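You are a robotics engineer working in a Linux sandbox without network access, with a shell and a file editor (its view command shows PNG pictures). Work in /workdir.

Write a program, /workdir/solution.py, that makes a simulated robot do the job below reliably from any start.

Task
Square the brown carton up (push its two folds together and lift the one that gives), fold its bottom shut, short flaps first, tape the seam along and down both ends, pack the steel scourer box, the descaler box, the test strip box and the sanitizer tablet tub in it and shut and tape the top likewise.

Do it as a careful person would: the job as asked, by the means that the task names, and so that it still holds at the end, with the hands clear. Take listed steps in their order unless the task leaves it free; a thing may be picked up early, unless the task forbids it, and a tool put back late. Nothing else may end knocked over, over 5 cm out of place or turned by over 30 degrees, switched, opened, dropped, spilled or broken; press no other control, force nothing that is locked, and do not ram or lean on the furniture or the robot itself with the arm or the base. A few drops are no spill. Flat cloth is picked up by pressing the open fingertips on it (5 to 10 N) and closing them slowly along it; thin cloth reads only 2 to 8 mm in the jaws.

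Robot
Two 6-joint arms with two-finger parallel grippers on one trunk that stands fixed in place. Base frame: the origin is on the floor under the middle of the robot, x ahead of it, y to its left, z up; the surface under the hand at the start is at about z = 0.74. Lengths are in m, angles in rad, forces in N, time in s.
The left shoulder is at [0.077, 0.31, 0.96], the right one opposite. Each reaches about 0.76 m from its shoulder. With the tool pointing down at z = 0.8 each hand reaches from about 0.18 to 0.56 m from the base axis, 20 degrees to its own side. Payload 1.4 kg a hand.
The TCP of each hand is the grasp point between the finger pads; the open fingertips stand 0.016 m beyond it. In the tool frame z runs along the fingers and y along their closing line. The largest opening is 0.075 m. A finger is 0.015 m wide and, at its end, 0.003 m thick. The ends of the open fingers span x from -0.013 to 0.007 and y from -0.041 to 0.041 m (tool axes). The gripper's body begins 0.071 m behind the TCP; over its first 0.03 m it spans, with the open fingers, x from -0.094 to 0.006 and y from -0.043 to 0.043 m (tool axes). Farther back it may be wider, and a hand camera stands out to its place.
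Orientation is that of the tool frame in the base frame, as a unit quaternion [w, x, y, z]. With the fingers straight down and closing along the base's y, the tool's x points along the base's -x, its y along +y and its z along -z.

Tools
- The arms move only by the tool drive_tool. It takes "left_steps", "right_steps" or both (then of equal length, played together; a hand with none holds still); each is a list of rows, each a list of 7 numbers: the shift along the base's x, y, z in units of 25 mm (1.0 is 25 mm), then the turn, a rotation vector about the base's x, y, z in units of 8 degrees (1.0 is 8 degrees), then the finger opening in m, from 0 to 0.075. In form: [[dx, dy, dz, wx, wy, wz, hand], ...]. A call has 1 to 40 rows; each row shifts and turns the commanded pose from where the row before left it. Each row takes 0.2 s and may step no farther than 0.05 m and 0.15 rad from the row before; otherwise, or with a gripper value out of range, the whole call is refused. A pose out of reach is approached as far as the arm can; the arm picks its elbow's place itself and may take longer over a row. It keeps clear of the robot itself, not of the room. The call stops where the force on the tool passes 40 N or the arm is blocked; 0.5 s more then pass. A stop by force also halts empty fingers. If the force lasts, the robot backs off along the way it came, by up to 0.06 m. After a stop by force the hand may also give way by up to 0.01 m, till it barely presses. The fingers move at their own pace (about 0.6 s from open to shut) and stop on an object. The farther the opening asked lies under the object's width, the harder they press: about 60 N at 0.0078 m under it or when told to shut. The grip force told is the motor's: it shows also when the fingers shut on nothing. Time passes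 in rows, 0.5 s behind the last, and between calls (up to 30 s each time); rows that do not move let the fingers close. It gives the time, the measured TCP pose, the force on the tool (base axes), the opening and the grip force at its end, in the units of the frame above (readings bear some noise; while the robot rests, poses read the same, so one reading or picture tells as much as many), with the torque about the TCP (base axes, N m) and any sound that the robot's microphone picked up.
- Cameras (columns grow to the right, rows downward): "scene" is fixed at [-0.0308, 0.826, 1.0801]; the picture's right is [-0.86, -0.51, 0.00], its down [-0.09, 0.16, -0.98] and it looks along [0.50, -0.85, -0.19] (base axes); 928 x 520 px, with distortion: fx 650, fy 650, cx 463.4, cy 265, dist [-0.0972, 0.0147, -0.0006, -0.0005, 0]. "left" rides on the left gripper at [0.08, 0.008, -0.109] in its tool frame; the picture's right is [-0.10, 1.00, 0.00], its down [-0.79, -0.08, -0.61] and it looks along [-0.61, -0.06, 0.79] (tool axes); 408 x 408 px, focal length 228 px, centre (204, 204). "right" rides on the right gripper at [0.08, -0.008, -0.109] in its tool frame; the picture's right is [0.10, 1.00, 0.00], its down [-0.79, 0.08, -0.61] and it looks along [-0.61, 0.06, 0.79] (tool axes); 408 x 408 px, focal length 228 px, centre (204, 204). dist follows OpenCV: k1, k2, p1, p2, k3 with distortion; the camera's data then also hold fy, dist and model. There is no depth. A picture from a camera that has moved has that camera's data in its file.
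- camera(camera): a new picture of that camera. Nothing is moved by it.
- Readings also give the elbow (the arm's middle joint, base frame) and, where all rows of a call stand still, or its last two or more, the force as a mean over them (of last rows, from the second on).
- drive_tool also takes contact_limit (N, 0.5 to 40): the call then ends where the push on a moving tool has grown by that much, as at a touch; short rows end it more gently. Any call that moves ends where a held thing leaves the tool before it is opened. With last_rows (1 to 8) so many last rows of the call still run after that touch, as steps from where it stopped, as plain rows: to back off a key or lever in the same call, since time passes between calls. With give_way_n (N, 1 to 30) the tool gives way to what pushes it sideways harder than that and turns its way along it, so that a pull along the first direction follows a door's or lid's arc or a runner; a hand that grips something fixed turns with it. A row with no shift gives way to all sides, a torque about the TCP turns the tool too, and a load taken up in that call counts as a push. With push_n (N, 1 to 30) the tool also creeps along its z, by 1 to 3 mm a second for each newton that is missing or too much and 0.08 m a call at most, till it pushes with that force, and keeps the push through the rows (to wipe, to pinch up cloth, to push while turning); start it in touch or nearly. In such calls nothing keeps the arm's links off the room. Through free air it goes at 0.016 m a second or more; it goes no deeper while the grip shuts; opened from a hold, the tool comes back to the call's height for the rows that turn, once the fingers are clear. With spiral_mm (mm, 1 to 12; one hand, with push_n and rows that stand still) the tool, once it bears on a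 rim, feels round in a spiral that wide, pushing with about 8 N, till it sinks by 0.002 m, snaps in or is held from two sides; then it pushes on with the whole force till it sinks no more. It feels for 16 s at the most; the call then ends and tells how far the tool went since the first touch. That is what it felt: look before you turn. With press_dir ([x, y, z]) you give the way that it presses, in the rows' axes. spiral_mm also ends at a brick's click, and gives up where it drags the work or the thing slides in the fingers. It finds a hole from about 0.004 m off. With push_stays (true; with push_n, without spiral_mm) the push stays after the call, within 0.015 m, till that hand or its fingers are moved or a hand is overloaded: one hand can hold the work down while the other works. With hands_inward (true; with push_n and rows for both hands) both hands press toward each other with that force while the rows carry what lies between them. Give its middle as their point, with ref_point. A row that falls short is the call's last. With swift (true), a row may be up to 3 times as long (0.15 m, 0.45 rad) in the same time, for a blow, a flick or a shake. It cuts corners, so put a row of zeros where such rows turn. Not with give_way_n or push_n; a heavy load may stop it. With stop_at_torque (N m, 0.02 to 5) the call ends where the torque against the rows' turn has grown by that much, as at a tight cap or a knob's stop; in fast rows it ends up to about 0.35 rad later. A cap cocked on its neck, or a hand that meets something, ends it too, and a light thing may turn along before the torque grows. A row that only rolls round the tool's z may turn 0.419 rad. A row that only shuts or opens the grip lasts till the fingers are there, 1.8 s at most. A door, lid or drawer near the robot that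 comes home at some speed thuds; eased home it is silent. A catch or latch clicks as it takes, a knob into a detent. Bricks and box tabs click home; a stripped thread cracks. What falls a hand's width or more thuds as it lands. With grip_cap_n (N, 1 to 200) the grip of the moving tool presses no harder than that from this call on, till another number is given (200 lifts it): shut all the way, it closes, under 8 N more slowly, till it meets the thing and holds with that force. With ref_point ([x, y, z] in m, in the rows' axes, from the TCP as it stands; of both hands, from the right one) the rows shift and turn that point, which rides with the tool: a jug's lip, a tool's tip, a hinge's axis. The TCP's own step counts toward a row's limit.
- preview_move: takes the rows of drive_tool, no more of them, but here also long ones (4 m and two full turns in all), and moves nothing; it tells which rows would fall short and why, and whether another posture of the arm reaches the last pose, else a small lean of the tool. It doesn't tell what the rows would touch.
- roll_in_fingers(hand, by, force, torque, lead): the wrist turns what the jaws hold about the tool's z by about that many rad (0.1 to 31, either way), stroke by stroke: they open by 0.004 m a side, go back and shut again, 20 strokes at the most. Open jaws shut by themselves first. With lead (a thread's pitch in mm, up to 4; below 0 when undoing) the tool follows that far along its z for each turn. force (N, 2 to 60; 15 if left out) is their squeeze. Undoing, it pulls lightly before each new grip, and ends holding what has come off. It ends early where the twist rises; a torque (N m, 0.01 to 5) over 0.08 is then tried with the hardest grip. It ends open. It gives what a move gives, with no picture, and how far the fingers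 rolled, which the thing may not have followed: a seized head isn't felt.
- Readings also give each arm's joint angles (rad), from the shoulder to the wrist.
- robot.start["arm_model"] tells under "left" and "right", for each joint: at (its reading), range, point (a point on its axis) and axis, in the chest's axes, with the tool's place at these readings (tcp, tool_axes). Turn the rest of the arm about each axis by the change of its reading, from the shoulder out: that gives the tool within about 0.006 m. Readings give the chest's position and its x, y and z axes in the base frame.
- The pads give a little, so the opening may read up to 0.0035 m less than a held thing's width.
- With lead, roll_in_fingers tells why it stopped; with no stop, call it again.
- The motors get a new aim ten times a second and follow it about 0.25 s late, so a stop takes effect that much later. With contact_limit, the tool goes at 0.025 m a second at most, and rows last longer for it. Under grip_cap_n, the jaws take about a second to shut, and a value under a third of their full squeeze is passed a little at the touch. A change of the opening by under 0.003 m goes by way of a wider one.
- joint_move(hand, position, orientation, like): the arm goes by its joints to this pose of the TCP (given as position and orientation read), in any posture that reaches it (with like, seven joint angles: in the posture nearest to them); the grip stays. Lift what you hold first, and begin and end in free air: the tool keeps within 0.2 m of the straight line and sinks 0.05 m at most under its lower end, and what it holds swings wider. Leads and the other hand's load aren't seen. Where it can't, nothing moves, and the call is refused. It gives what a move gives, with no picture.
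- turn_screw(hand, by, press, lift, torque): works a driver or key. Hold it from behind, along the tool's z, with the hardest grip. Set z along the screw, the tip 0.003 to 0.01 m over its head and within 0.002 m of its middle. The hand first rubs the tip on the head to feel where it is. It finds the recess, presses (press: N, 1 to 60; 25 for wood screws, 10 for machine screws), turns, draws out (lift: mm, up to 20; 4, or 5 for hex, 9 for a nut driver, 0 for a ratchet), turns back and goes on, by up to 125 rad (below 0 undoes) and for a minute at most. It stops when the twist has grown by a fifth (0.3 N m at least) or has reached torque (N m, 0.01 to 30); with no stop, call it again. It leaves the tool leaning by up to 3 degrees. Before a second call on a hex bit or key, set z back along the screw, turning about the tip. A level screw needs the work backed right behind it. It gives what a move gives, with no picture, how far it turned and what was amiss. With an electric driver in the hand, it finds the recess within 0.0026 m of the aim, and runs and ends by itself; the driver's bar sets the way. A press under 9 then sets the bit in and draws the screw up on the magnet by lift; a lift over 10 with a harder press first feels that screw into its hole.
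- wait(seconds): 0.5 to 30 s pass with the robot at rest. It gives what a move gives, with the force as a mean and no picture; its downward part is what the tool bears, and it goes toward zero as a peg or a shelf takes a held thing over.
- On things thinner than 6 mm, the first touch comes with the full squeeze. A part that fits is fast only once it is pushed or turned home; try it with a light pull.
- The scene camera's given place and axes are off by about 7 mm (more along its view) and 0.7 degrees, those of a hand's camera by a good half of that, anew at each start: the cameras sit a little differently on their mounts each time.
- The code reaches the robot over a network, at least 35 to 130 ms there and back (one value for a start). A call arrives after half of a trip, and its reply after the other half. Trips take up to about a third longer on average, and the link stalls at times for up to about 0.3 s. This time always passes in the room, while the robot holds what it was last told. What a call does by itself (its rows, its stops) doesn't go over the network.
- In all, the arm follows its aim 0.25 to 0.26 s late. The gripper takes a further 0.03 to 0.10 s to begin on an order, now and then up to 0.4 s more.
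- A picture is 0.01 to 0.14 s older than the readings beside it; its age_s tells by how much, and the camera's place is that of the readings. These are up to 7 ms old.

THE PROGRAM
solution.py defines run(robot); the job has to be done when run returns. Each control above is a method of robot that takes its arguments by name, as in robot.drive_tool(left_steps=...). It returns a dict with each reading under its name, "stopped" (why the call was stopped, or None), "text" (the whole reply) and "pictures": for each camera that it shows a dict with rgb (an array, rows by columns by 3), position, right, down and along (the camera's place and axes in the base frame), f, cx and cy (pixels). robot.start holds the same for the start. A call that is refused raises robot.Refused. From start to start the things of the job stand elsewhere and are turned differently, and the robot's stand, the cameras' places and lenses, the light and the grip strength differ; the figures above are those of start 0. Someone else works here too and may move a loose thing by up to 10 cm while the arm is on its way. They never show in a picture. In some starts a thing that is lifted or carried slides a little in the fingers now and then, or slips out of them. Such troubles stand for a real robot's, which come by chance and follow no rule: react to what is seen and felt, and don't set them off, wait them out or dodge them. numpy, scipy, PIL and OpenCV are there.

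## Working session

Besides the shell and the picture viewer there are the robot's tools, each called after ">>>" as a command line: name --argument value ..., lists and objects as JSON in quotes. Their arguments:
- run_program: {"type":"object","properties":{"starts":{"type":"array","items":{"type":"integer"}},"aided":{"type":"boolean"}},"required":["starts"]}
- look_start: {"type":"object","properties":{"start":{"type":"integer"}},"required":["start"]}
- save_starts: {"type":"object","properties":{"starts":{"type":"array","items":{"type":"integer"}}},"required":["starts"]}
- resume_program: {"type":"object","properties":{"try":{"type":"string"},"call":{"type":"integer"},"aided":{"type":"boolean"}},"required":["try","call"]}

Start 0 reads:
t: 0.0
left_position: [0.2701, 0.4509, 1.007]
left_orientation: [-0.002, -0.005, 1.0, 0.001]
left_wrist_force: [0.2, -0.5, -0.3]
left_ft_torque: [-0.02, 0.01, -0.05]
left_width: 0.0751
left_gripper_force: 0.1
left_joint angles: [-0.536, 0.096, 0.0, 1.62, 1.429, 1.574, -0.525]
left_elbow: [0.0989, 0.323, 1.2229]
right_position: [0.3023, -0.1388, 0.9597]
right_orientation: [-0.002, -0.003, 1.0, 0.006]
right_wrist_force: [-0.9, -0.3, 0.3]
right_ft_torque: [-0.01, -0.01, -0.01]
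right_width: 0.0751
right_gripper_force: 0.1
right_joint angles: [0.506, 0.215, 0.0, 1.67, 1.255, 1.559, 0.499]
right_elbow: [0.127, -0.263, 1.2178]
chest position: [0.0002, 0.0, 0.9598]
chest axes: [[1.0, 0.0, 0.0], [0.0, 1.0, 0.0], [0.0, 0.0, 1.0]]
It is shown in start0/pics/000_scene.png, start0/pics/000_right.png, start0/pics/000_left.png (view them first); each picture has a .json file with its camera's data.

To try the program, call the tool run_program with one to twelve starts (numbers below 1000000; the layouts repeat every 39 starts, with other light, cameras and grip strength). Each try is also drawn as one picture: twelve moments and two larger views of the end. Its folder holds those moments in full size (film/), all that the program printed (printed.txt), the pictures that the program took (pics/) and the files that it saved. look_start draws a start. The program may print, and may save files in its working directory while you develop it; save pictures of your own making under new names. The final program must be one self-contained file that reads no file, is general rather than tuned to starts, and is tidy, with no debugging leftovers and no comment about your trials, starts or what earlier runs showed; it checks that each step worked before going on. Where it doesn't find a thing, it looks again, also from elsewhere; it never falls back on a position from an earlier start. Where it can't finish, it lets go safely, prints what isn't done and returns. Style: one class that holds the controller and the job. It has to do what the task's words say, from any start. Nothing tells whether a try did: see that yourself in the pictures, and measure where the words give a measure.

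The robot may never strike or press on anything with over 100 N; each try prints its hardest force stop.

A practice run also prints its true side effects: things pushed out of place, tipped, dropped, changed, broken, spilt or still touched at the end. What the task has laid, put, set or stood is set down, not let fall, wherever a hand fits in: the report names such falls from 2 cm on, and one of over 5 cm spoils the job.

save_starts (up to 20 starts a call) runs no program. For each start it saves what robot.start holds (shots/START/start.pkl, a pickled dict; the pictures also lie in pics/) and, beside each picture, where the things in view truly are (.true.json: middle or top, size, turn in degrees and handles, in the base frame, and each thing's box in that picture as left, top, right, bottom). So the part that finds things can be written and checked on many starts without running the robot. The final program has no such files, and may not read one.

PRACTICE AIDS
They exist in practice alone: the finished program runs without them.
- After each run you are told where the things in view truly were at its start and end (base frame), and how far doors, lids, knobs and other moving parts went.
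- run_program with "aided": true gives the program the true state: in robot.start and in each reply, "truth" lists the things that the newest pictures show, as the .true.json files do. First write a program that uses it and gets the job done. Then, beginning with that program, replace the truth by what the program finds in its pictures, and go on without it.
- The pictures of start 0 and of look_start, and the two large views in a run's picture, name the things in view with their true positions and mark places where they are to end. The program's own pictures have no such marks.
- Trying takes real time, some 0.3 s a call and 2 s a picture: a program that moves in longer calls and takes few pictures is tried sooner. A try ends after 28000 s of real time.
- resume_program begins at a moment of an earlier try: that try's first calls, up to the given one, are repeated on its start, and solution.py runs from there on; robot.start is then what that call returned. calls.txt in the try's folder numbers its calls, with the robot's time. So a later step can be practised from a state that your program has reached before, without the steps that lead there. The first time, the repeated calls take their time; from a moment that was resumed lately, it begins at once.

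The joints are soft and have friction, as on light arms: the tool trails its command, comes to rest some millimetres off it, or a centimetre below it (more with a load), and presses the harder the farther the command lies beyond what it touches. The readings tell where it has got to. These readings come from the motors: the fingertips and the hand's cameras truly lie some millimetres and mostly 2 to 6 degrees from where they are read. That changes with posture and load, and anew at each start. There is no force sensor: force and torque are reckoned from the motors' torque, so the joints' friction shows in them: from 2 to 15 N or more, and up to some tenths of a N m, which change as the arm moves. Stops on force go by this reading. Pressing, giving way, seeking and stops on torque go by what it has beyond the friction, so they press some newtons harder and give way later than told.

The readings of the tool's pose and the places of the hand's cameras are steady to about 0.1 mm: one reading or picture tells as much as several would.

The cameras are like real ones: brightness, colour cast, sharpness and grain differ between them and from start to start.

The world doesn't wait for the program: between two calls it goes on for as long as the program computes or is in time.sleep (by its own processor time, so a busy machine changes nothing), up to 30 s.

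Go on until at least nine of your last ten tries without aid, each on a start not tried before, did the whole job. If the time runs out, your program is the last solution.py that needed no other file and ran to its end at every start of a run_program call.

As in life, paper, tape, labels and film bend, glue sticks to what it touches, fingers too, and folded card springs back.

```bash
cd /workdir; ls -laR . | head -50; cat start0/pics/*.json; nproc; free -g; python3 -V
```

```text
.:
total 16
drwxr-xr-x  4 agent agent 4096 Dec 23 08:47 .
drwxr-xr-x 22 root  root  4096 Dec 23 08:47 ..
drwxr-xr-x  2 agent agent 4096 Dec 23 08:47 pics
drwxr-xr-x  3 agent agent 4096 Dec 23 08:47 start0

./pics:
total 8
drwxr-xr-x 2 agent agent 4096 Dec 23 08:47 .
drwxr-xr-x 4 agent agent 4096 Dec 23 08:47 ..

./start0:
total 12
drwxr-xr-x 3 agent agent 4096 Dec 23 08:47 .
drwxr-xr-x 4 agent agent 4096 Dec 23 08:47 ..
drwxr-xr-x 2 agent agent 4096 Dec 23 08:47 pics

./start0/pics:
total 1136
drwxr-xr-x 2 agent agent   4096 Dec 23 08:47 .
drwxr-xr-x 3 agent agent   4096 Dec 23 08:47 ..
-rw-r--r-- 1 agent agent    198 Jan  1  1970 000_left.json
-rw-r--r-- 1 agent agent 233584 Jan  1  1970 000_left.png
-rw-r--r-- 1 agent agent    194 Jan  1  1970 000_right.json
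-rw-r--r-- 1 agent agent 237653 Jan  1  1970 000_right.png
-rw-r--r-- 1 agent agent    279 Jan  1  1970 000_scene.json
-rw-r--r-- 1 agent agent 661190 Jan  1  1970 000_scene.png
{"position": [0.1908, 0.4579, 1.1169], "right": [0.0863, 0.9963, 0.0014], "down": [0.7902, -0.0693, 0.609], "along": [0.6068, -0.0515, -0.7932], "f": 227.7, "cx": 204.0, "cy": 204.0, "age_s": 0.049}{"position": [0.222, -0.1488, 1.0696], "right": [-0.104, 0.9945, 0.0124], "down": [0.7886, 0.0749, 0.6104], "along": [0.606, 0.0732, -0.792], "f": 227.7, "cx": 204.0, "cy": 204.0, "age_s": 0.04}{"position": [-0.0308, 0.826, 1.0801], "right": [-0.8624, -0.5062, 0.0], "down": [-0.0947, 0.1614, -0.9823], "along": [0.4973, -0.8472, -0.1871], "f": 650.0, "cx": 463.4, "cy": 265.0, "fy": 650.0, "dist": [-0.0972, 0.0147, -0.0006, -0.0005, 0], "model": "radial", "age_s": 0.085}2
               total        used        free      shared  buff/cache   available
Mem:               3           0           3           0           0           3
Swap:              0           0           0
Python 3.13.15
```

View /workdir/start0/pics/000_scene.png

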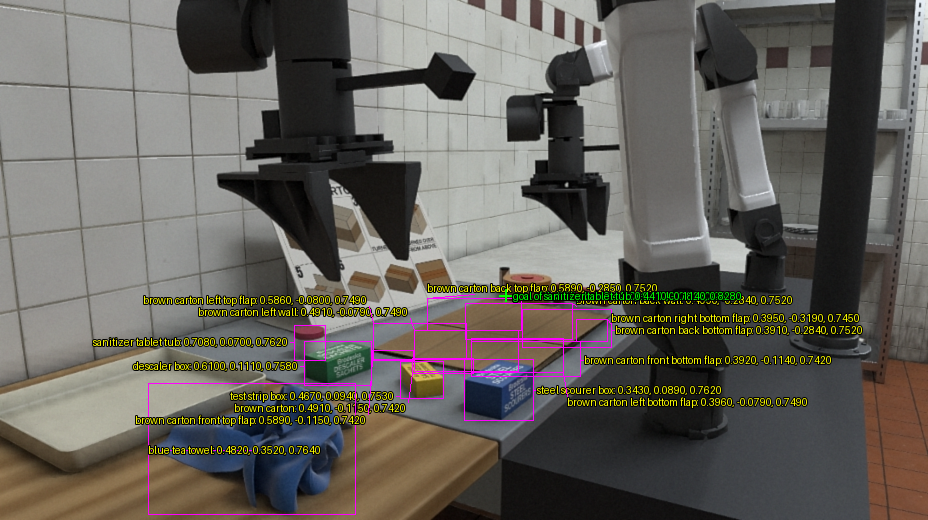

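View /workdir/start0/pics/000_right.png

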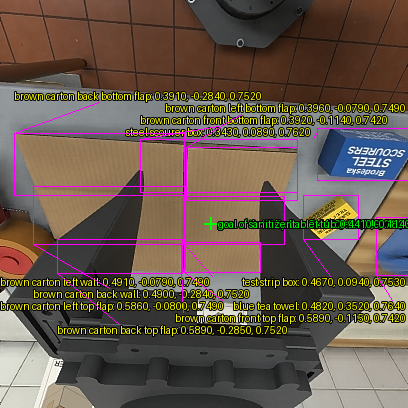

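View /workdir/start0/pics/000_left.png

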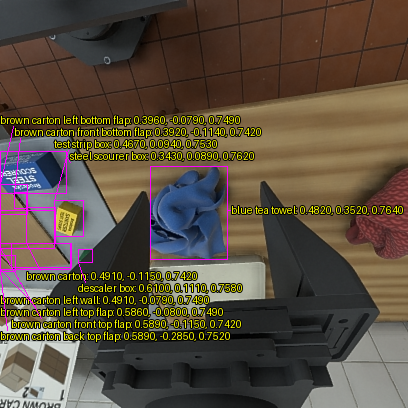

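>>> save_starts --starts '[0,1,2,3,4,5,6,7,8,9,10,11,12,13,14,15,16,17,18,19]'

```text
shots/0: start.pkl, pics/000_scene.true.json, pics/000_right.true.json, pics/000_left.true.json
shots/1: start.pkl, pics/000_scene.true.json, pics/000_right.true.json, pics/000_left.true.json
shots/2: start.pkl, pics/000_scene.true.json, pics/000_right.true.json, pics/000_left.true.json
shots/3: start.pkl, pics/000_scene.true.json, pics/000_right.true.json, pics/000_left.true.json
shots/4: start.pkl, pics/000_scene.true.json, pics/000_right.true.json, pics/000_left.true.json
shots/5: start.pkl, pics/000_scene.true.json, pics/000_right.true.json, pics/000_left.true.json
shots/6: start.pkl, pics/000_scene.true.json, pics/000_right.true.json, pics/000_left.true.json
shots/7: start.pkl, pics/000_scene.true.json, pics/000_right.true.json, pics/000_left.true.json
shots/8: start.pkl, pics/000_scene.true.json, pics/000_right.true.json, pics/000_left.true.json
shots/9: start.pkl, pics/000_scene.true.json, pics/000_right.true.json, pics/000_left.true.json
shots/10: start.pkl, pics/000_scene.true.json, pics/000_right.true.json, pics/000_left.true.json
shots/11: start.pkl, pics/000_scene.true.json, pics/000_right.true.json, pics/000_left.true.json
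shots/12: start.pkl, pics/000_scene.true.json, pics/000_right.true.json, pics/000_left.true.json
shots/13: start.pkl, pics/000_scene.true.json, pics/000_right.true.json, pics/000_left.true.json
shots/14: start.pkl, pics/000_scene.true.json, pics/000_right.true.json, pics/000_left.true.json
shots/15: start.pkl, pics/000_scene.true.json, pics/000_right.true.json, pics/000_left.true.json
shots/16: start.pkl, pics/000_scene.true.json, pics/000_right.true.json, pics/000_left.true.json
shots/17: start.pkl, pics/000_scene.true.json, pics/000_right.true.json, pics/000_left.true.json
shots/18: start.pkl, pics/000_scene.true.json, pics/000_right.true.json, pics/000_left.true.json
shots/19: start.pkl, pics/000_scene.true.json, pics/000_right.true.json, pics/000_left.true.json
```

>>> look_start --start 1

```text
t: 0.0
left_position: [0.2725, 0.4486, 0.9563]
left_orientation: [-0.008, -0.005, 1.0, 0.003]
left_wrist_force: [-0.6, 0.1, 1.0]
left_ft_torque: [0.01, 0.01, -0.02]
left_width: 0.075
left_gripper_force: 0.1
left_joint angles: [-0.52, 0.108, 0.0, 1.808, 1.237, 1.583, -0.51]
left_elbow: [0.102, 0.3241, 1.2221]
right_position: [0.3066, -0.1273, 0.9822]
right_orientation: [-0.003, -0.006, 1.0, 0.004]
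right_wrist_force: [0.1, 0.2, -0.3]
right_ft_torque: [0.01, 0.01, -0.01]
right_width: 0.075
right_gripper_force: 0.0
right_joint angles: [0.532, 0.255, 0.0, 1.531, 1.358, 1.56, 0.522]
right_elbow: [0.1341, -0.256, 1.2151]
chest position: [0.0, -0.0, 0.9599]
chest axes: [[1.0, 0.0, 0.0], [0.0, 1.0, 0.0], [0.0, 0.0, 1.0]]
pictures: runs/002_start1/pics/000_scene.png, runs/002_start1/pics/000_right.png, runs/002_start1/pics/000_left.png
```

```bash
cd /workdir; ls shots/0 shots/0/pics; cat shots/0/pics/000_scene.true.json; python3 -c "
import pickle
d=pickle.load(open('shots/0/start.pkl','rb'))
for k,v in d.items():
    if k=='pictures':
        for c,p in v.items(): print(c,{a:(b if a!='rgb' else b.shape) for a,b in p.items()})
    else: print(k,repr(v))
"; pip list 2>/dev/null
```

```text
shots/0:
pics
start.pkl

shots/0/pics:
000_left.json
000_left.png
000_left.true.json
000_right.json
000_right.png
000_right.true.json
000_scene.json
000_scene.png
000_scene.true.json
{"time_s": 0.0, "things": [{"name": "brown carton", "centre": [0.491, -0.115, 0.742], "size": [0.24, 0.111, 0.004], "yaw": -90.0, "tilt": 0, "foot_top_z": [0.74, 0.743], "box": [412, 358, 473, 373]}, {"name": "steel scourer box", "centre": [0.343, 0.089, 0.762], "size": [0.095, 0.055, 0.045], "yaw": -90.0, "tilt": 0, "foot_top_z": [0.74, 0.785], "box": [464, 359, 533, 420]}, {"name": "brown carton inside", "top": [0.441, -0.114, 0.828], "size": [0.228, 0.158], "yaw": -90.0}, {"name": "descaler box", "centre": [0.61, 0.111, 0.758], "size": [0.09, 0.05, 0.036], "yaw": -96.0, "tilt": 0, "foot_top_z": [0.74, 0.776], "box": [304, 341, 371, 385]}, {"name": "test strip box", "centre": [0.467, 0.094, 0.753], "size": [0.075, 0.04, 0.026], "yaw": -38.0, "tilt": 0, "foot_top_z": [0.74, 0.766], "box": [400, 361, 443,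 398]}, {"name": "sanitizer tablet tub", "centre": [0.708, 0.07, 0.762], "size": [0.05, 0.05, 0.045], "yaw": 6.0, "tilt": 0, "foot_top_z": [0.74, 0.785], "box": [294, 325, 325, 360]}, {"name": "brown carton front bottom flap", "centre": [0.392, -0.114, 0.742], "handles": [[0.357, -0.075, 0.742]], "moves": "turns", "axis": [0.0, 1.0, 0.0], "pivot": [0.435, -0.114, 0.742], "now": 0.0, "shut_open": [90.0, 0.0], "box": [471, 341, 580, 376]}, {"name": "brown carton left bottom flap", "centre": [0.396, -0.079, 0.749], "handles": [[0.361, -0.106, 0.75]], "moves": "turns", "axis": [0.0, -1.0, 0.03], "pivot": [0.439, -0.079, 0.749], "now": 0.0, "shut_open": [90.0, 0.0], "box": [471, 338, 563, 372]}, {"name": "brown carton back bottom flap", "centre": [0.391, -0.284, 0.752], "handles": [[0.356, -0.323, 0.752]], "moves": "turns", "axis": [0.0, -1.0, 0.0], "pivot": [0.434, -0.284, 0.752], "now": 0.0, "shut_open": [90.0, 0.0], "box": [522, 309, 611, 347]}, {"name": "brown carton left wall", "centre": [0.491, -0.079, 0.749], "moves": "turns", "axis": [-1.0, 0.0, 0.0], "pivot": [0.49, -0.164, 0.75], "now": 2.0, "shut_open": [90.0, 0.0], "box": [414, 330, 518, 371]}, {"name": "brown carton right bottom flap", "centre": [0.395, -0.319, 0.745], "handles": [[0.36, -0.292, 0.744]], "moves": "turns", "axis": [0.0, 1.0, -0.03], "pivot": [0.438, -0.319, 0.745], "now": -0.0, "shut_open": [90.0, 0.0], "box": [576, 319, 607, 341]}, {"name": "brown carton back wall", "centre": [0.49, -0.284, 0.752], "moves": "turns", "axis": [-1.0, 0.0, 0.0], "pivot": [0.49, -0.404, 0.75], "now": 178.0, "shut_open": [90.0, 0.0], "box": [465, 303, 572, 339]}, {"name": "blue tea towel", "centre": [0.482, 0.352, 0.764], "corners": [[0.462, 0.25, 0.742], [0.599, 0.266, 0.745], [0.618, 0.431, 0.742], [0.384, 0.432, 0.741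]], "top_z": 0.84, "own_corners": [[0.42, 0.448, 0.742], [0.438, 0.317, 0.741], [0.462, 0.25, 0.742], [0.618, 0.431, 0.742]], "lies_open": 0.27, "box": [148, 383, 355, 514]}, {"name": "brown carton left top flap", "centre": [0.586, -0.08, 0.749], "handles": [[0.62, -0.08, 0.749]], "moves": "turns", "axis": [0.0, 1.0, -0.03], "pivot": [0.542, -0.08, 0.749], "now": 0.0, "shut_open": [90.0, 0.0], "box": [373, 323, 466, 359]}, {"name": "brown carton front top flap", "centre": [0.589, -0.115, 0.742], "handles": [[0.624, -0.115, 0.742]], "moves": "turns", "axis": [0.0, -1.0, 0.0], "pivot": [0.546, -0.115, 0.742], "now": 0.0, "shut_open": [90.0, 0.0], "box": [372, 350, 413, 360]}, {"name": "brown carton back top flap", "centre": [0.589, -0.285, 0.752], "handles": [[0.624, -0.285, 0.752]], "moves": "turns", "axis": [0.0, 1.0, 0.0], "pivot": [0.546, -0.285, 0.752], "now": 0.0, "shut_open": [90.0, 0.0], "box": [427, 298, 521, 330]}]}stopped None
text 't: 0.0\nleft_position: [0.2701, 0.4509, 1.007]\nleft_orientation: [-0.002, -0.005, 1.0, 0.001]\nleft_wrist_force: [0.2, -0.5, -0.3]\nleft_ft_torque: [-0.02, 0.01, -0.05]\nleft_width: 0.0751\nleft_gripper_force: 0.1\nleft_joint angles: [-0.536, 0.096, 0.0, 1.62, 1.429, 1.574, -0.525]\nleft_elbow: [0.0989, 0.323, 1.2229]\nright_position: [0.3023, -0.1388, 0.9597]\nright_orientation: [-0.002, -0.003, 1.0, 0.006]\nright_wrist_force: [-0.9, -0.3, 0.3]\nright_ft_torque: [-0.01, -0.01, -0.01]\nright_width: 0.0751\nright_gripper_force: 0.1\nright_joint angles: [0.506, 0.215, 0.0, 1.67, 1.255, 1.559, 0.499]\nright_elbow: [0.127, -0.263, 1.2178]\nchest position: [0.0002, 0.0, 0.9598]\nchest axes: [[1.0, 0.0, 0.0], [0.0, 1.0, 0.0], [0.0, 0.0, 1.0]]'
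t 0.0
left_position [0.2701, 0.4509, 1.007]
left_orientation [-0.002, -0.005, 1.0, 0.001]
left_wrist_force [0.2, -0.5, -0.3]
left_ft_torque [-0.02, 0.01, -0.05]
left_width 0.0751
left_gripper_force 0.1
left_joint angles [-0.536, 0.096, 0.0, 1.62, 1.429, 1.574, -0.525]
left_elbow [0.0989, 0.323, 1.2229]
right_position [0.3023, -0.1388, 0.9597]
right_orientation [-0.002, -0.003, 1.0, 0.006]
right_wrist_force [-0.9, -0.3, 0.3]
right_ft_torque [-0.01, -0.01, -0.01]
right_width 0.0751
right_gripper_force 0.1
right_joint angles [0.506, 0.215, 0.0, 1.67, 1.255, 1.559, 0.499]
right_elbow [0.127, -0.263, 1.2178]
chest position [0.0002, 0.0, 0.9598]
chest axes [[1.0, 0.0, 0.0], [0.0, 1.0, 0.0], [0.0, 0.0, 1.0]]
scene {'position': array([-0.0308,  0.826 ,  1.0801]), 'right': array([-0.8624, -0.5062,  0.    ]), 'down': array([-0.0947,  0.1614, -0.9823]), 'along': array([ 0.4973, -0.8472, -0.1871]), 'f': 650.0, 'cx': 463.4, 'cy': 265.0, 'fy': 650.0, 'dist': array([-0.0972,  0.0147, -0.0006, -0.0005,  0.    ]), 'model': 'radial', 'age_s': 0.085, 'rgb': (520, 928, 3)}
right {'position': array([ 0.222 , -0.1488,  1.0696]), 'right': array([-0.104 ,  0.9945,  0.0124]), 'down': array([0.7886, 0.0749, 0.6104]), 'along': array([ 0.606 ,  0.0732, -0.792 ]), 'f': 227.7, 'cx': 204.0, 'cy': 204.0, 'age_s': 0.04, 'rgb': (408, 408, 3)}
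left {'position': array([0.1908, 0.4579, 1.1169]), 'right': array([0.0863, 0.9963, 0.0014]), 'down': array([ 0.7902, -0.0693,  0.609 ]), 'along': array([ 0.6068, -0.0515, -0.7932]), 'f': 227.7, 'cx': 204.0, 'cy': 204.0, 'age_s': 0.049, 'rgb': (408, 408, 3)}
arm_model {'left': {'at': [-0.53564, 0.09529, 0.0, 1.61914, 1.4289, 1.57341, -0.52447], 'range': [[-2.58309, 3.01942], [-1.53589, 2.05949], [0.0, 0.0], [0.03491, 3.05433], [-1.53589, 1.53589], [0.03491, 3.10669], [-2.05949, 2.05949]], 'point': [[0.06, 0.3, -0.0409], [0.0772, 0.3102, 0.0], [0.0772, 0.3102, 0.0], [0.0988, 0.323, 0.2628], [0.3147, 0.4512, 0.2871], [0.3486, 0.4713, 0.213], [0.3145, 0.4512, 0.1778]], 'axis': [[0.0, 0.0, -1.0], [-0.5105, 0.8599, 0.0], [0.0, 0.0, 0.0], [-0.5105, 0.8599, 0.0], [-0.5105, 0.8599, 0.0], [0.8599, 0.5105, -0.0019], [0.003, -0.0013, 1.0]], 'slides': [False, False, False, False, False, False, False], 'tcp': [0.2701, 0.4509, 0.0469], 'tool_axes': [[-0.9999, -0.0112, 0.003], [-0.0112, 0.9999, 0.0014], [-0.003, 0.0013, -1.0]]}, 'right': {'at': [0.50649, 0.21433, 0.0, 1.66941, 1.25454, 1.55928, 0.50004], 'range': [[-2.58309, 3.01942], [-1.53589, 2.05949], [0.0, 0.0], [0.03491, 3.05433], [-1.53589, 1.53589], [0.03491, 3.10669], [-2.05949, 2.05949]], 'point': [[0.06, -0.3, -0.0409], [0.0775, -0.2903, 0.0], [0.0775, -0.2903, 0.0], [0.1266, -0.263, 0.258], [0.3466, -0.141, 0.2396], [0.3813, -0.1217, 0.1657], [0.3467, -0.1405, 0.1303]], 'axis': [[0.0, 0.0, 1.0], [-0.4851, 0.8745, 0.0], [0.0, 0.0, 0.0], [-0.4851, 0.8745, 0.0], [-0.4851, 0.8745, 0.0], [-0.8745, -0.4851, -0.0033], [-0.0028, 0.0117, -0.9999]], 'slides': [False, False, False, False, False, False, False], 'tcp': [0.3023, -0.1392, -0.0006], 'tool_axes': [[-1.0, -0.0065, 0.0027], [-0.0065, 0.9999, 0.0117], [-0.0028, 0.0117, -0.9999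]]}}
```

View /workdir/shots/0/pics/000_scene.png

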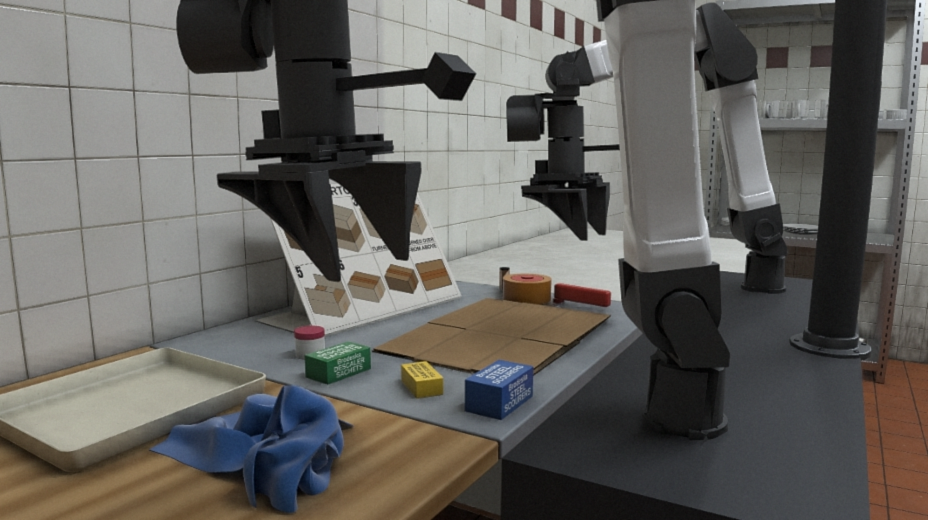

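>>> save_starts --starts '[20,21,22,23,24,25,26,27,28,29,30,31,32,33,34,35,36,37,38]'

```text
shots/20: start.pkl, pics/000_scene.true.json, pics/000_right.true.json, pics/000_left.true.json
shots/21: start.pkl, pics/000_scene.true.json, pics/000_right.true.json, pics/000_left.true.json
shots/22: start.pkl, pics/000_scene.true.json, pics/000_right.true.json, pics/000_left.true.json
shots/23: start.pkl, pics/000_scene.true.json, pics/000_right.true.json, pics/000_left.true.json
shots/24: start.pkl, pics/000_scene.true.json, pics/000_right.true.json, pics/000_left.true.json
shots/25: start.pkl, pics/000_scene.true.json, pics/000_right.true.json, pics/000_left.true.json
shots/26: start.pkl, pics/000_scene.true.json, pics/000_right.true.json, pics/000_left.true.json
shots/27: start.pkl, pics/000_scene.true.json, pics/000_right.true.json, pics/000_left.true.json
shots/28: start.pkl, pics/000_scene.true.json, pics/000_right.true.json, pics/000_left.true.json
shots/29: start.pkl, pics/000_scene.true.json, pics/000_right.true.json, pics/000_left.true.json
shots/30: start.pkl, pics/000_scene.true.json, pics/000_right.true.json, pics/000_left.true.json
shots/31: start.pkl, pics/000_scene.true.json, pics/000_right.true.json, pics/000_left.true.json
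shots/32: start.pkl, pics/000_scene.true.json, pics/000_right.true.json, pics/000_left.true.json
shots/33: start.pkl, pics/000_scene.true.json, pics/000_right.true.json, pics/000_left.true.json
shots/34: start.pkl, pics/000_scene.true.json, pics/000_right.true.json, pics/000_left.true.json
shots/35: start.pkl, pics/000_scene.true.json, pics/000_right.true.json, pics/000_left.true.json
shots/36: start.pkl, pics/000_scene.true.json, pics/000_right.true.json, pics/000_left.true.json
shots/37: start.pkl, pics/000_scene.true.json, pics/000_right.true.json, pics/000_left.true.json
shots/38: start.pkl, pics/000_scene.true.json, pics/000_right.true.json, pics/000_left.true.json
```

```bash
cd /workdir; mkdir -p tmp; python3 -c "
from PIL import Image
for g in range(0,2):
    W=Image.new('RGB',(928*2,520*3))
    for i in range(6):
        W.paste(Image.open(f'shots/{g*6+i+1}/pics/000_scene.png'),((i%2)*928,(i//2)*520))
    W.save(f'tmp/sc{g}.png')
"; python3 -c "import scipy,cv2,numpy;print(scipy.__version__,cv2.__version__,numpy.__version__)"; python3 -c "import matplotlib"; python3 -c "import mujoco"; which gcc g++
```

```text
1.16.1 4.12.0 2.3.5Traceback (most recent call last):
  File "<string>", line 1, in <module>
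    import matplotlib
ModuleNotFoundError: No module named 'matplotlib'
which: no gcc in (/usr/local/sbin:/usr/local/bin:/usr/sbin:/usr/bin:/sbin:/bin)
which: no g++ in (/usr/local/sbin:/usr/local/bin:/usr/sbin:/usr/bin:/sbin:/bin)
```

View /workdir/tmp/sc0.png

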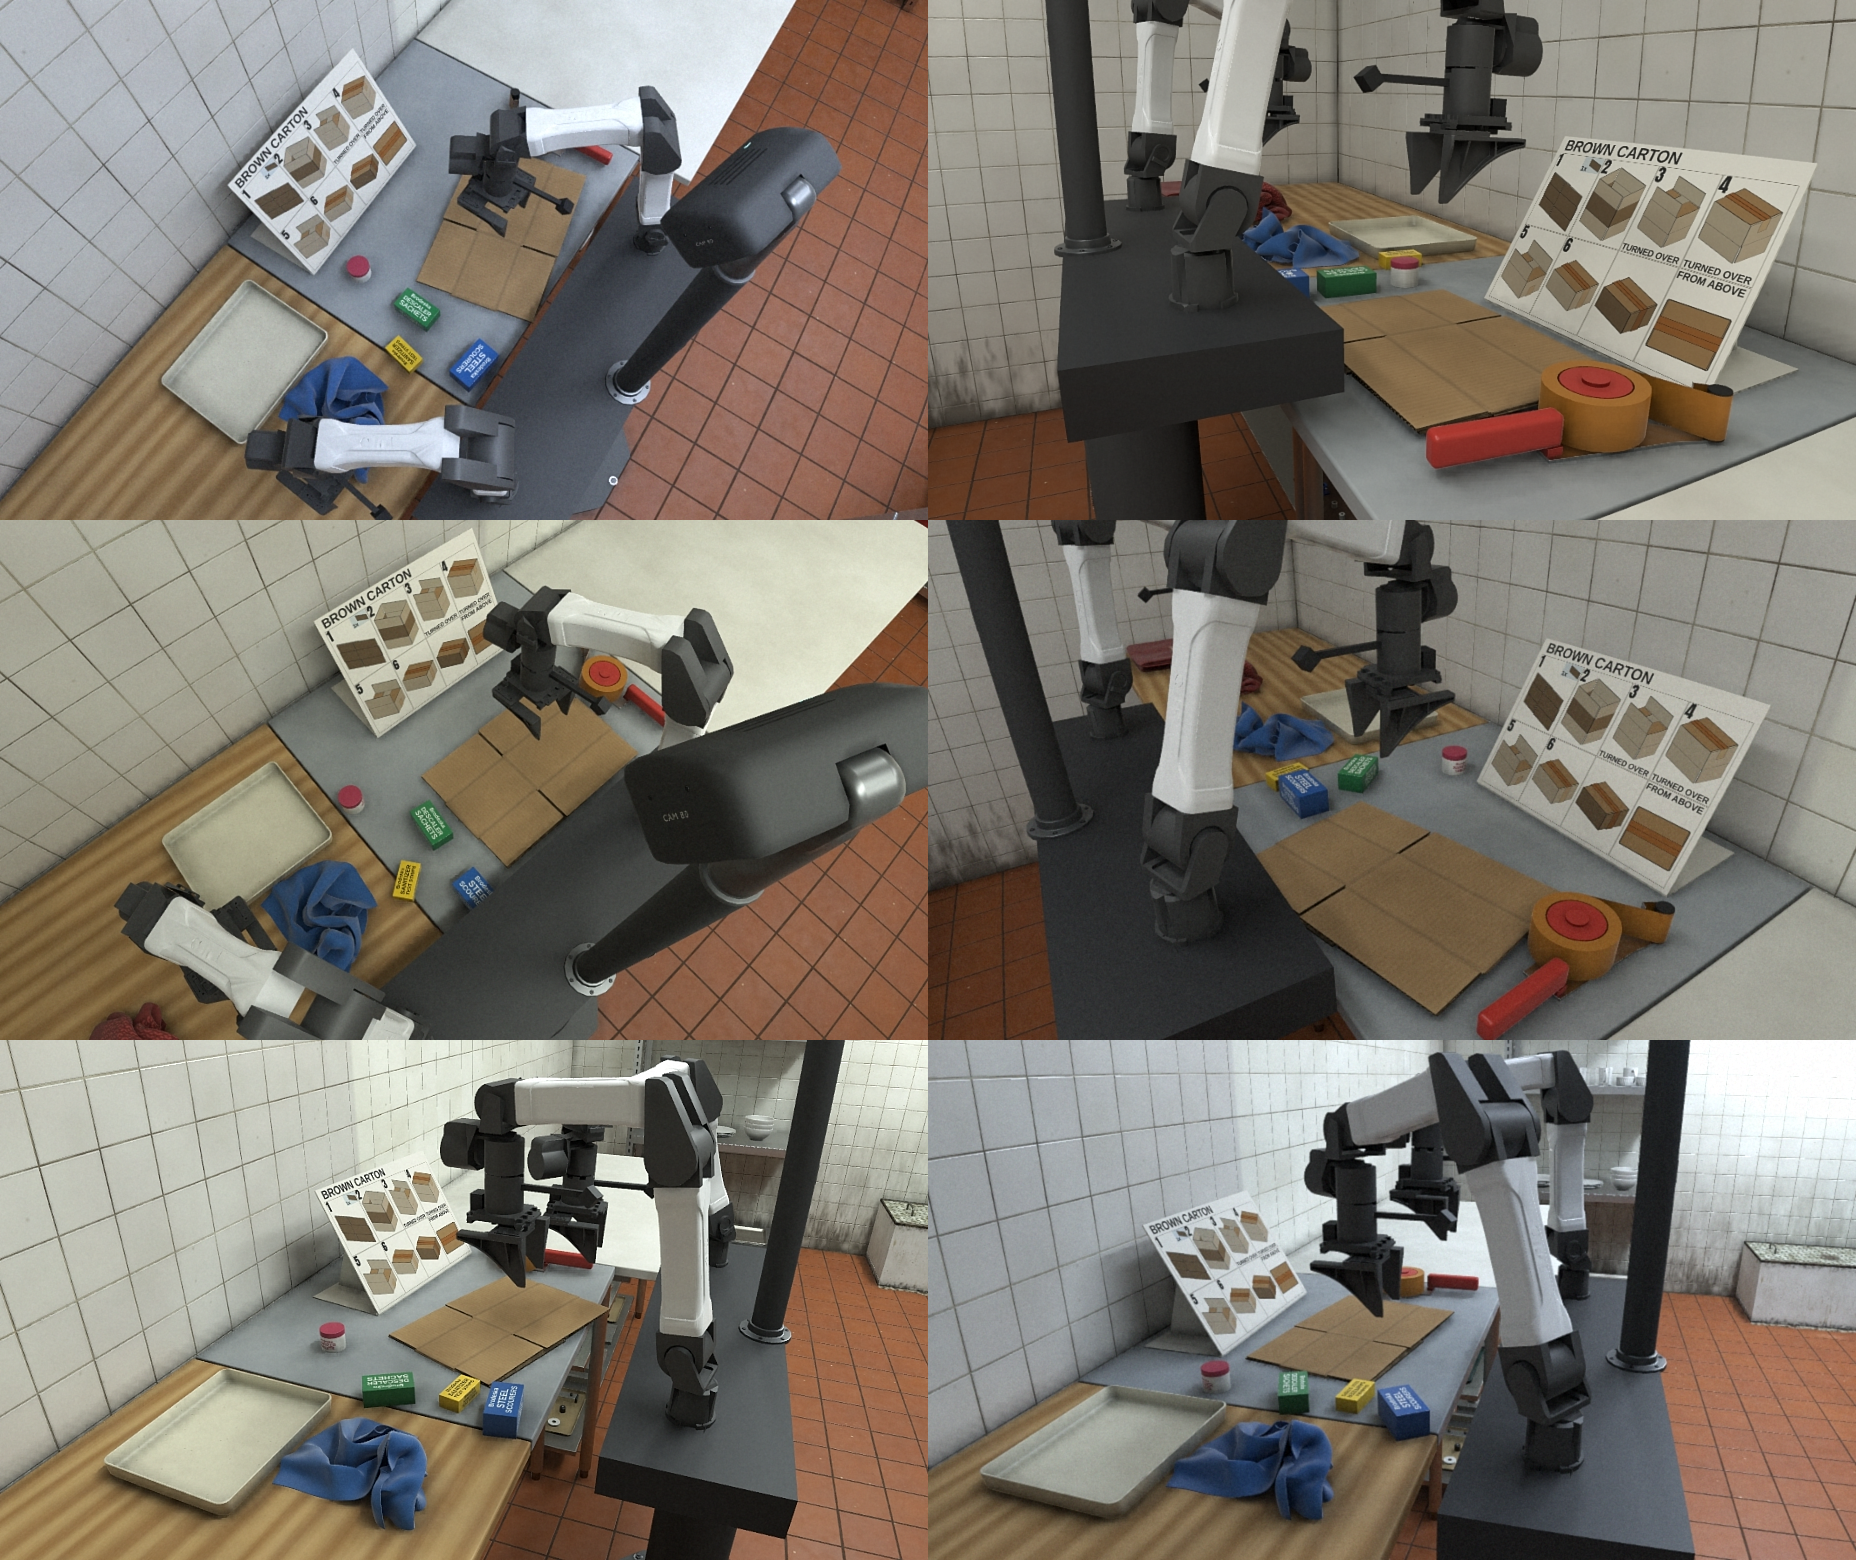

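```bash
cd /workdir; cat > tmp/tab.py <<'E'
import json,pickle,glob
import numpy as np
names=set()
for s in range(39):
    T={}
    for c in ('scene','left','right'):
        for t in json.load(open(f'shots/{s}/pics/000_{c}.true.json'))['things']:
            T[t['name']]=t
    names|=set(T)
    d=pickle.load(open(f'shots/{s}/start.pkl','rb'))
    def f(n):
        t=T.get(n)
        if not t: return '-'
        return f"{t['centre'][0]:.2f},{t['centre'][1]:.2f},{t.get('yaw'):.0f}"
    c=T.get('brown carton',{})
    g=[n for n in T if 'tape' in n or 'gun' in n]
    print(s,c.get('centre'),c.get('size'),c.get('yaw'),'|',*[f(n) for n in ('steel scourer box','descaler box','test strip box','sanitizer tablet tub')],'|',[f(n) for n in g],np.round(d['pictures']['scene']['position'],2))
print(names)
E
python3 tmp/tab.py
```

```text
0 [0.491, -0.115, 0.742] [0.24, 0.111, 0.004] -90.0 | 0.34,0.09,-90 0.61,0.11,-96 0.47,0.09,-38 0.71,0.07,6 | [] [-0.03  0.83  1.08]
1 [0.346, -0.127, 0.742] [0.24, 0.111, 0.004] -77.0 | 0.24,0.11,82 0.41,0.08,177 0.38,0.17,-10 0.57,0.07,130 | ['0.40,-0.48,1'] [0.06 0.44 2.08]
2 None None None | 0.23,0.02,179 0.35,0.03,177 0.51,0.14,-4 0.46,0.03,116 | [] [-0.04 -0.95  1.08]
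3 [0.34, -0.165, 0.742] [0.24, 0.111, 0.004] -90.0 | 0.19,0.04,178 0.37,0.01,173 0.31,0.12,-51 0.53,0.10,-16 | ['0.35,-0.54,0'] [0.   0.24 1.8 ]
4 None None None | 0.34,0.06,-89 0.47,0.08,40 0.35,0.15,7 0.65,0.02,12 | [] [ 0.01 -0.8   1.27]
5 [0.492, 0.012, 0.742] [0.24, 0.111, 0.004] -111.0 | 0.35,0.25,-80 0.56,0.27,30 0.44,0.22,-99 0.75,0.15,171 | [] [0.08 1.09 1.4 ]
6 [0.514, -0.179, 0.742] [0.24, 0.111, 0.004] -101.0 | 0.30,0.07,-54 0.50,0.05,115 0.40,0.02,85 0.66,0.04,142 | [] [0.05 0.96 1.27]
7 [0.444, -0.068, 0.742] [0.24, 0.111, 0.004] -73.0 | 0.31,0.15,62 0.52,0.12,162 0.41,0.13,142 0.68,0.06,50 | [] [ 0.14 -0.97  1.15]
8 [0.39, -0.165, 0.742] [0.24, 0.111, 0.004] -90.0 | 0.26,0.02,106 0.45,0.03,-130 0.32,0.12,-21 0.56,0.03,-147 | ['0.40,-0.54,0'] [0.14 0.01 1.74]
9 [0.479, -0.122, 0.742] [0.24, 0.111, 0.004] -93.0 | 0.33,0.11,102 0.71,0.03,-22 0.43,0.11,174 0.57,0.12,-48 | [] [-0.04 -0.72  1.27]
10 None None None | 0.28,0.07,-42 0.65,0.04,-126 0.39,0.06,65 0.53,0.01,95 | ['0.42,-0.53,8'] [0.04 0.07 2.14]
11 [0.48, -0.067, 0.742] [0.24, 0.111, 0.004] -95.0 | 0.38,0.16,97 0.58,0.14,-84 0.46,0.14,97 0.66,0.14,7 | [] [-0.01  0.97  1.25]
12 [0.451, 0.27, 0.742] [0.24, 0.111, 0.004] -42.0 | 0.22,0.34,13 0.39,0.51,61 0.30,0.45,-29 0.52,0.51,132 | [] [ 0.49 -0.6   1.21]
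13 None None None | 0.35,0.13,-85 0.54,0.03,-72 0.36,0.03,152 0.71,0.07,91 | ['0.52,-0.52,-8'] [ 0.2  -0.14  1.81]
14 [0.339, -0.202, 0.742] [0.24, 0.111, 0.004] -112.0 | 0.21,0.10,92 0.54,-0.01,-128 0.30,0.12,84 0.31,-0.00,-3 | ['0.38,-0.53,-7'] [0.19 0.68 1.16]
15 [0.386, -0.078, 0.742] [0.24, 0.111, 0.004] -78.0 | 0.32,0.16,12 0.55,0.16,-76 0.47,0.13,-100 0.67,0.18,74 | [] [ 0.   -0.84  1.13]
16 [0.468, -0.086, 0.742] [0.24, 0.111, 0.004] -83.0 | 0.26,-0.06,60 0.63,0.11,1 0.27,0.12,153 0.53,0.15,75 | ['0.47,-0.45,5'] [ 0.23 -0.17  1.78]
17 None None None | 0.21,0.15,-105 0.41,0.14,-129 0.30,0.05,168 0.51,0.07,114 | ['0.35,-0.49,0'] [0.09 0.13 1.84]
18 None None None | 0.30,0.08,-1 0.59,0.14,5 0.41,0.06,-17 0.41,0.14,-43 | [] [-0.14 -1.11  1.27]
19 [0.409, -0.07, 0.742] [0.24, 0.111, 0.004] -70.0 | 0.32,0.13,-169 0.45,0.16,-52 0.55,0.15,81 0.65,0.14,1 | [] [-0.03 -0.79  1.21]
20 None None None | 0.30,0.05,-60 0.53,0.09,-82 0.42,0.09,9 0.65,0.08,-148 | [] [ 0.14 -0.41  2.15]
21 [0.41, -0.066, 0.742] [0.24, 0.111, 0.004] -76.0 | 0.29,0.14,23 0.40,0.15,98 0.50,0.15,-51 0.63,0.13,-74 | [] [ 0.08 -0.87  1.11]
22 [0.269, -0.073, 0.742] [0.24, 0.111, 0.004] -77.0 | 0.20,0.16,-106 0.45,0.14,-146 0.35,0.23,-98 0.55,0.14,12 | [] [0.04 0.11 1.78]
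23 None None None | 0.32,0.07,4 0.52,0.10,-98 0.42,0.12,-82 0.61,0.07,38 | [] [-0.02 -1.1   1.37]
24 [0.368, -0.06, 0.742] [0.24, 0.111, 0.004] -88.0 | 0.24,0.13,-89 0.41,0.13,-108 0.31,0.24,-42 0.52,0.14,-122 | ['0.40,-0.42,-1'] [ 0.09 -0.26  2.07]
25 [0.306, -0.004, 0.742] [0.24, 0.111, 0.004] -81.0 | 0.28,0.21,102 0.64,0.21,98 0.37,0.24,-56 0.50,0.18,-10 | ['0.41,-0.38,-3'] [ 0.12 -0.1   1.73]
26 None None None | 0.27,0.09,118 0.45,0.06,-88 0.61,0.01,98 0.53,0.04,27 | [] [-0.07 -0.8   1.25]
27 [0.44, -0.215, 0.742] [0.24, 0.111, 0.004] -90.0 | 0.30,0.07,175 0.43,0.03,159 0.63,-0.08,-92 0.54,-0.05,-108 | ['0.45,-0.59,0'] [0.06 0.59 1.13]
28 [0.389, -0.131, 0.742] [0.24, 0.111, 0.004] -111.0 | 0.27,0.10,-88 0.46,0.08,-89 0.35,0.15,-77 0.56,0.07,158 | [] [0.16 0.69 1.1 ]
29 None None None | 0.35,0.10,107 0.57,0.10,-128 0.47,0.09,-123 0.71,0.05,-125 | [] [ 0.29 -0.32  1.77]
30 [0.352, -0.081, 0.742] [0.24, 0.111, 0.004] -74.0 | 0.25,0.15,-78 0.45,0.11,-17 0.33,0.16,104 0.57,0.17,-141 | [] [ 0.19 -0.93  1.09]
31 [0.339, -0.11, 0.742] [0.24, 0.111, 0.004] -71.0 | 0.25,0.10,-79 0.57,0.13,-99 0.37,0.12,144 0.47,0.13,78 | [] [ 0.17 -0.21  1.75]
32 None None None | 0.24,0.04,-86 0.48,0.04,-20 0.36,0.09,67 0.63,0.04,-92 | [] [ 0.17 -0.92  1.2 ]
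33 [0.39, -0.165, 0.742] [0.24, 0.111, 0.004] -90.0 | 0.27,0.10,-12 0.61,0.00,-97 0.30,-0.01,-1 0.51,0.02,163 | ['0.40,-0.54,0'] [0.14 0.26 1.8 ]
34 None None None | 0.43,0.07,-10 0.53,-0.03,45 0.41,-0.04,-2 0.67,-0.03,120 | [] [-0.16 -1.13  1.28]
35 [0.299, -0.11, 0.742] [0.24, 0.111, 0.004] -88.0 | 0.31,0.16,-58 0.54,0.13,-172 0.40,0.10,86 0.57,0.03,-73 | [] [ 0.12 -0.92  1.04]
36 [0.375, -0.15, 0.742] [0.24, 0.111, 0.004] -77.0 | 0.34,0.03,-14 0.45,0.07,-79 0.36,0.14,100 0.61,-0.02,17 | [] [ 0.03 -0.83  1.21]
37 [0.407, -0.02, 0.742] [0.24, 0.111, 0.004] -66.0 | 0.34,0.20,70 0.49,0.20,-79 0.41,0.21,-94 0.58,0.11,119 | [] [ 0.06 -0.76  1.24]
38 [0.465, -0.166, 0.742] [0.24, 0.111, 0.004] -96.0 | 0.25,0.10,-113 0.45,0.10,-10 0.36,0.06,-94 0.46,0.02,-149 | [] [-0.16 -1.68  1.21]
{'test strip box', 'brown carton back bottom flap', 'red tape gun', 'brown carton inside', 'brown carton front top flap', 'brown carton', 'brown carton left top flap', 'descaler box', 'brown carton left bottom flap', 'brown carton right bottom flap', 'steel scourer box', 'brown carton back top flap', 'brown carton right wall', 'carton leaflet', 'brown carton right top flap', 'brown carton front bottom flap', 'brown carton left wall', 'blue tea towel', 'sanitizer tablet tub', 'brown carton back wall', 'cream linen tray'}
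```

```bash
cd /workdir; cat > tmp/tab2.py <<'E'
import json,pickle,glob,sys
import numpy as np
for s in map(int,sys.argv[1:]):
    T={}
    for c in ('scene','left','right'):
        for t in json.load(open(f'shots/{s}/pics/000_{c}.true.json'))['things']:
            T[t['name']]=t
    print('---',s)
    for n,t in sorted(T.items()):
        if 'towel' in n: continue
        t=dict(t); t.pop('box',None); t.pop('name'); print(n,t)
E
python3 tmp/tab2.py 8 10; python3 -c "
from PIL import Image
im=Image.open('shots/2/pics/000_scene.png')
a=im.crop((540,120,900,400)).resize((1080,840),Image.LANCZOS)
b=im.crop((480,330,830,490)).resize((1080,494),Image.LANCZOS)
W=Image.new('RGB',(1080,1334));W.paste(a,(0,0));W.paste(b,(0,840));W.save('tmp/a.png')
W=Image.new('RGB',(928*2,520*2))
for i,s in enumerate([10,12,13,22]):
    W.paste(Image.open(f'shots/{s}/pics/000_scene.png'),((i%2)*928,(i//2)*520))
W.save(f'tmp/b.png')
"
```

```text
--- 8
brown carton {'centre': [0.39, -0.165, 0.742], 'size': [0.24, 0.111, 0.004], 'yaw': -90.0, 'tilt': 0, 'foot_top_z': [0.74, 0.743]}
brown carton back bottom flap {'centre': [0.291, -0.335, 0.752], 'handles': [[0.256, -0.374, 0.752]], 'moves': 'turns', 'axis': [0.0, -1.0, 0.0], 'pivot': [0.334, -0.335, 0.752], 'now': 0.0, 'shut_open': [90.0, 0.0]}
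brown carton back top flap {'centre': [0.489, -0.335, 0.752], 'handles': [[0.524, -0.335, 0.752]], 'moves': 'turns', 'axis': [0.0, 1.0, 0.0], 'pivot': [0.446, -0.335, 0.752], 'now': 0.0, 'shut_open': [90.0, 0.0]}
brown carton back wall {'centre': [0.39, -0.335, 0.752], 'moves': 'turns', 'axis': [-1.0, 0.0, 0.0], 'pivot': [0.39, -0.455, 0.75], 'now': 178.0, 'shut_open': [90.0, 0.0]}
brown carton front bottom flap {'centre': [0.291, -0.165, 0.742], 'handles': [[0.256, -0.126, 0.742]], 'moves': 'turns', 'axis': [0.0, 1.0, 0.0], 'pivot': [0.334, -0.165, 0.742], 'now': 0.0, 'shut_open': [90.0, 0.0]}
brown carton front top flap {'centre': [0.489, -0.165, 0.742], 'handles': [[0.524, -0.165, 0.742]], 'moves': 'turns', 'axis': [0.0, -1.0, 0.0], 'pivot': [0.446, -0.165, 0.742], 'now': 0.0, 'shut_open': [90.0, 0.0]}
brown carton inside {'top': [0.34, -0.165, 0.828], 'size': [0.228, 0.158], 'yaw': -90.0}
brown carton left bottom flap {'centre': [0.295, -0.13, 0.749], 'handles': [[0.26, -0.157, 0.75]], 'moves': 'turns', 'axis': [0.0, -1.0, 0.03], 'pivot': [0.338, -0.13, 0.749], 'now': 0.0, 'shut_open': [90.0, 0.0]}
brown carton left top flap {'centre': [0.485, -0.13, 0.749], 'handles': [[0.52, -0.13, 0.749]], 'moves': 'turns', 'axis': [0.0, 1.0, -0.03], 'pivot': [0.442, -0.13, 0.749], 'now': 0.0, 'shut_open': [90.0, 0.0]}
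brown carton left wall {'centre': [0.39, -0.13, 0.749], 'moves': 'turns', 'axis': [-1.0, 0.0, 0.0], 'pivot': [0.39, -0.215, 0.75], 'now': 2.0, 'shut_open': [90.0, 0.0]}
descaler box {'centre': [0.454, 0.034, 0.758], 'size': [0.09, 0.05, 0.036], 'yaw': -130.0, 'tilt': 0, 'foot_top_z': [0.74, 0.776]}
red tape gun {'centre': [0.399, -0.54, 0.769], 'size': [0.307, 0.125, 0.058], 'yaw': 0.0, 'tilt': 0, 'foot_top_z': [0.74, 0.798], 'handles': [[0.305, -0.557, 0.769]]}
sanitizer tablet tub {'centre': [0.557, 0.027, 0.762], 'size': [0.05, 0.05, 0.045], 'yaw': -147.0, 'tilt': 0, 'foot_top_z': [0.74, 0.785]}
steel scourer box {'centre': [0.263, 0.018, 0.762], 'size': [0.095, 0.055, 0.045], 'yaw': 106.0, 'tilt': 0, 'foot_top_z': [0.74, 0.785]}
test strip box {'centre': [0.321, 0.119, 0.753], 'size': [0.075, 0.04, 0.026], 'yaw': -21.0, 'tilt': 0, 'foot_top_z': [0.74, 0.766]}
--- 10
brown carton back bottom flap {'centre': [0.318, -0.364, 0.752], 'handles': [[0.293, -0.41, 0.752]], 'moves': 'turns', 'axis': [0.23, -0.97, 0.0], 'pivot': [0.361, -0.354, 0.752], 'now': 0.0, 'shut_open': [90.0, 0.0]}
brown carton back top flap {'centre': [0.511, -0.319, 0.752], 'handles': [[0.545, -0.312, 0.752]], 'moves': 'turns', 'axis': [-0.23, 0.97, 0.0], 'pivot': [0.469, -0.329, 0.752], 'now': 0.0, 'shut_open': [90.0, 0.0]}
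brown carton back wall {'centre': [0.415, -0.342, 0.752], 'moves': 'turns', 'axis': [-0.97, -0.23, 0.0], 'pivot': [0.442, -0.459, 0.75], 'now': 178.0, 'shut_open': [90.0, 0.0]}
brown carton front bottom flap {'centre': [0.28, -0.199, 0.742], 'handles': [[0.237, -0.169, 0.742]], 'moves': 'turns', 'axis': [-0.23, 0.97, 0.0], 'pivot': [0.322, -0.189, 0.742], 'now': 0.0, 'shut_open': [90.0, 0.0]}
brown carton front top flap {'centre': [0.473, -0.154, 0.742], 'handles': [[0.506, -0.146, 0.742]], 'moves': 'turns', 'axis': [0.23, -0.97, 0.0], 'pivot': [0.43, -0.164, 0.742], 'now': 0.0, 'shut_open': [90.0, 0.0]}
brown carton inside {'top': [0.328, -0.188, 0.828], 'size': [0.228, 0.158], 'yaw': -77.0}
brown carton left bottom flap {'centre': [0.276, -0.164, 0.749], 'handles': [[0.248, -0.198, 0.75]], 'moves': 'turns', 'axis': [0.23, -0.97, 0.03], 'pivot': [0.318, -0.154, 0.749], 'now': 0.0, 'shut_open': [90.0, 0.0]}
brown carton left top flap {'centre': [0.461, -0.121, 0.749], 'handles': [[0.495, -0.113, 0.749]], 'moves': 'turns', 'axis': [-0.23, 0.97, -0.03], 'pivot': [0.419, -0.13, 0.749], 'now': 0.0, 'shut_open': [90.0, 0.0]}
brown carton left wall {'centre': [0.368, -0.142, 0.749], 'moves': 'turns', 'axis': [-0.97, -0.23, 0.0], 'pivot': [0.388, -0.225, 0.75], 'now': 2.0, 'shut_open': [90.0, 0.0]}
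carton leaflet {'centre': [0.723, -0.259, 0.873], 'size': [0.42, 0.193, 0.265], 'yaw': -93.0, 'tilt': 0, 'foot_top_z': [0.74, 1.005]}
descaler box {'centre': [0.653, 0.035, 0.758], 'size': [0.09, 0.05, 0.036], 'yaw': -126.0, 'tilt': 0, 'foot_top_z': [0.74, 0.776]}
red tape gun {'centre': [0.424, -0.525, 0.769], 'size': [0.307, 0.125, 0.058], 'yaw': 8.0, 'tilt': 0, 'foot_top_z': [0.74, 0.798], 'handles': [[0.334, -0.555, 0.769]]}
sanitizer tablet tub {'centre': [0.534, 0.005, 0.762], 'size': [0.05, 0.05, 0.045], 'yaw': 95.0, 'tilt': 0, 'foot_top_z': [0.74, 0.785]}
steel scourer box {'centre': [0.28, 0.074, 0.762], 'size': [0.095, 0.055, 0.045], 'yaw': -42.0, 'tilt': 0, 'foot_top_z': [0.74, 0.785]}
test strip box {'centre': [0.389, 0.056, 0.753], 'size': [0.075, 0.04, 0.026], 'yaw': 65.0, 'tilt': 0, 'foot_top_z': [0.74, 0.766]}
```

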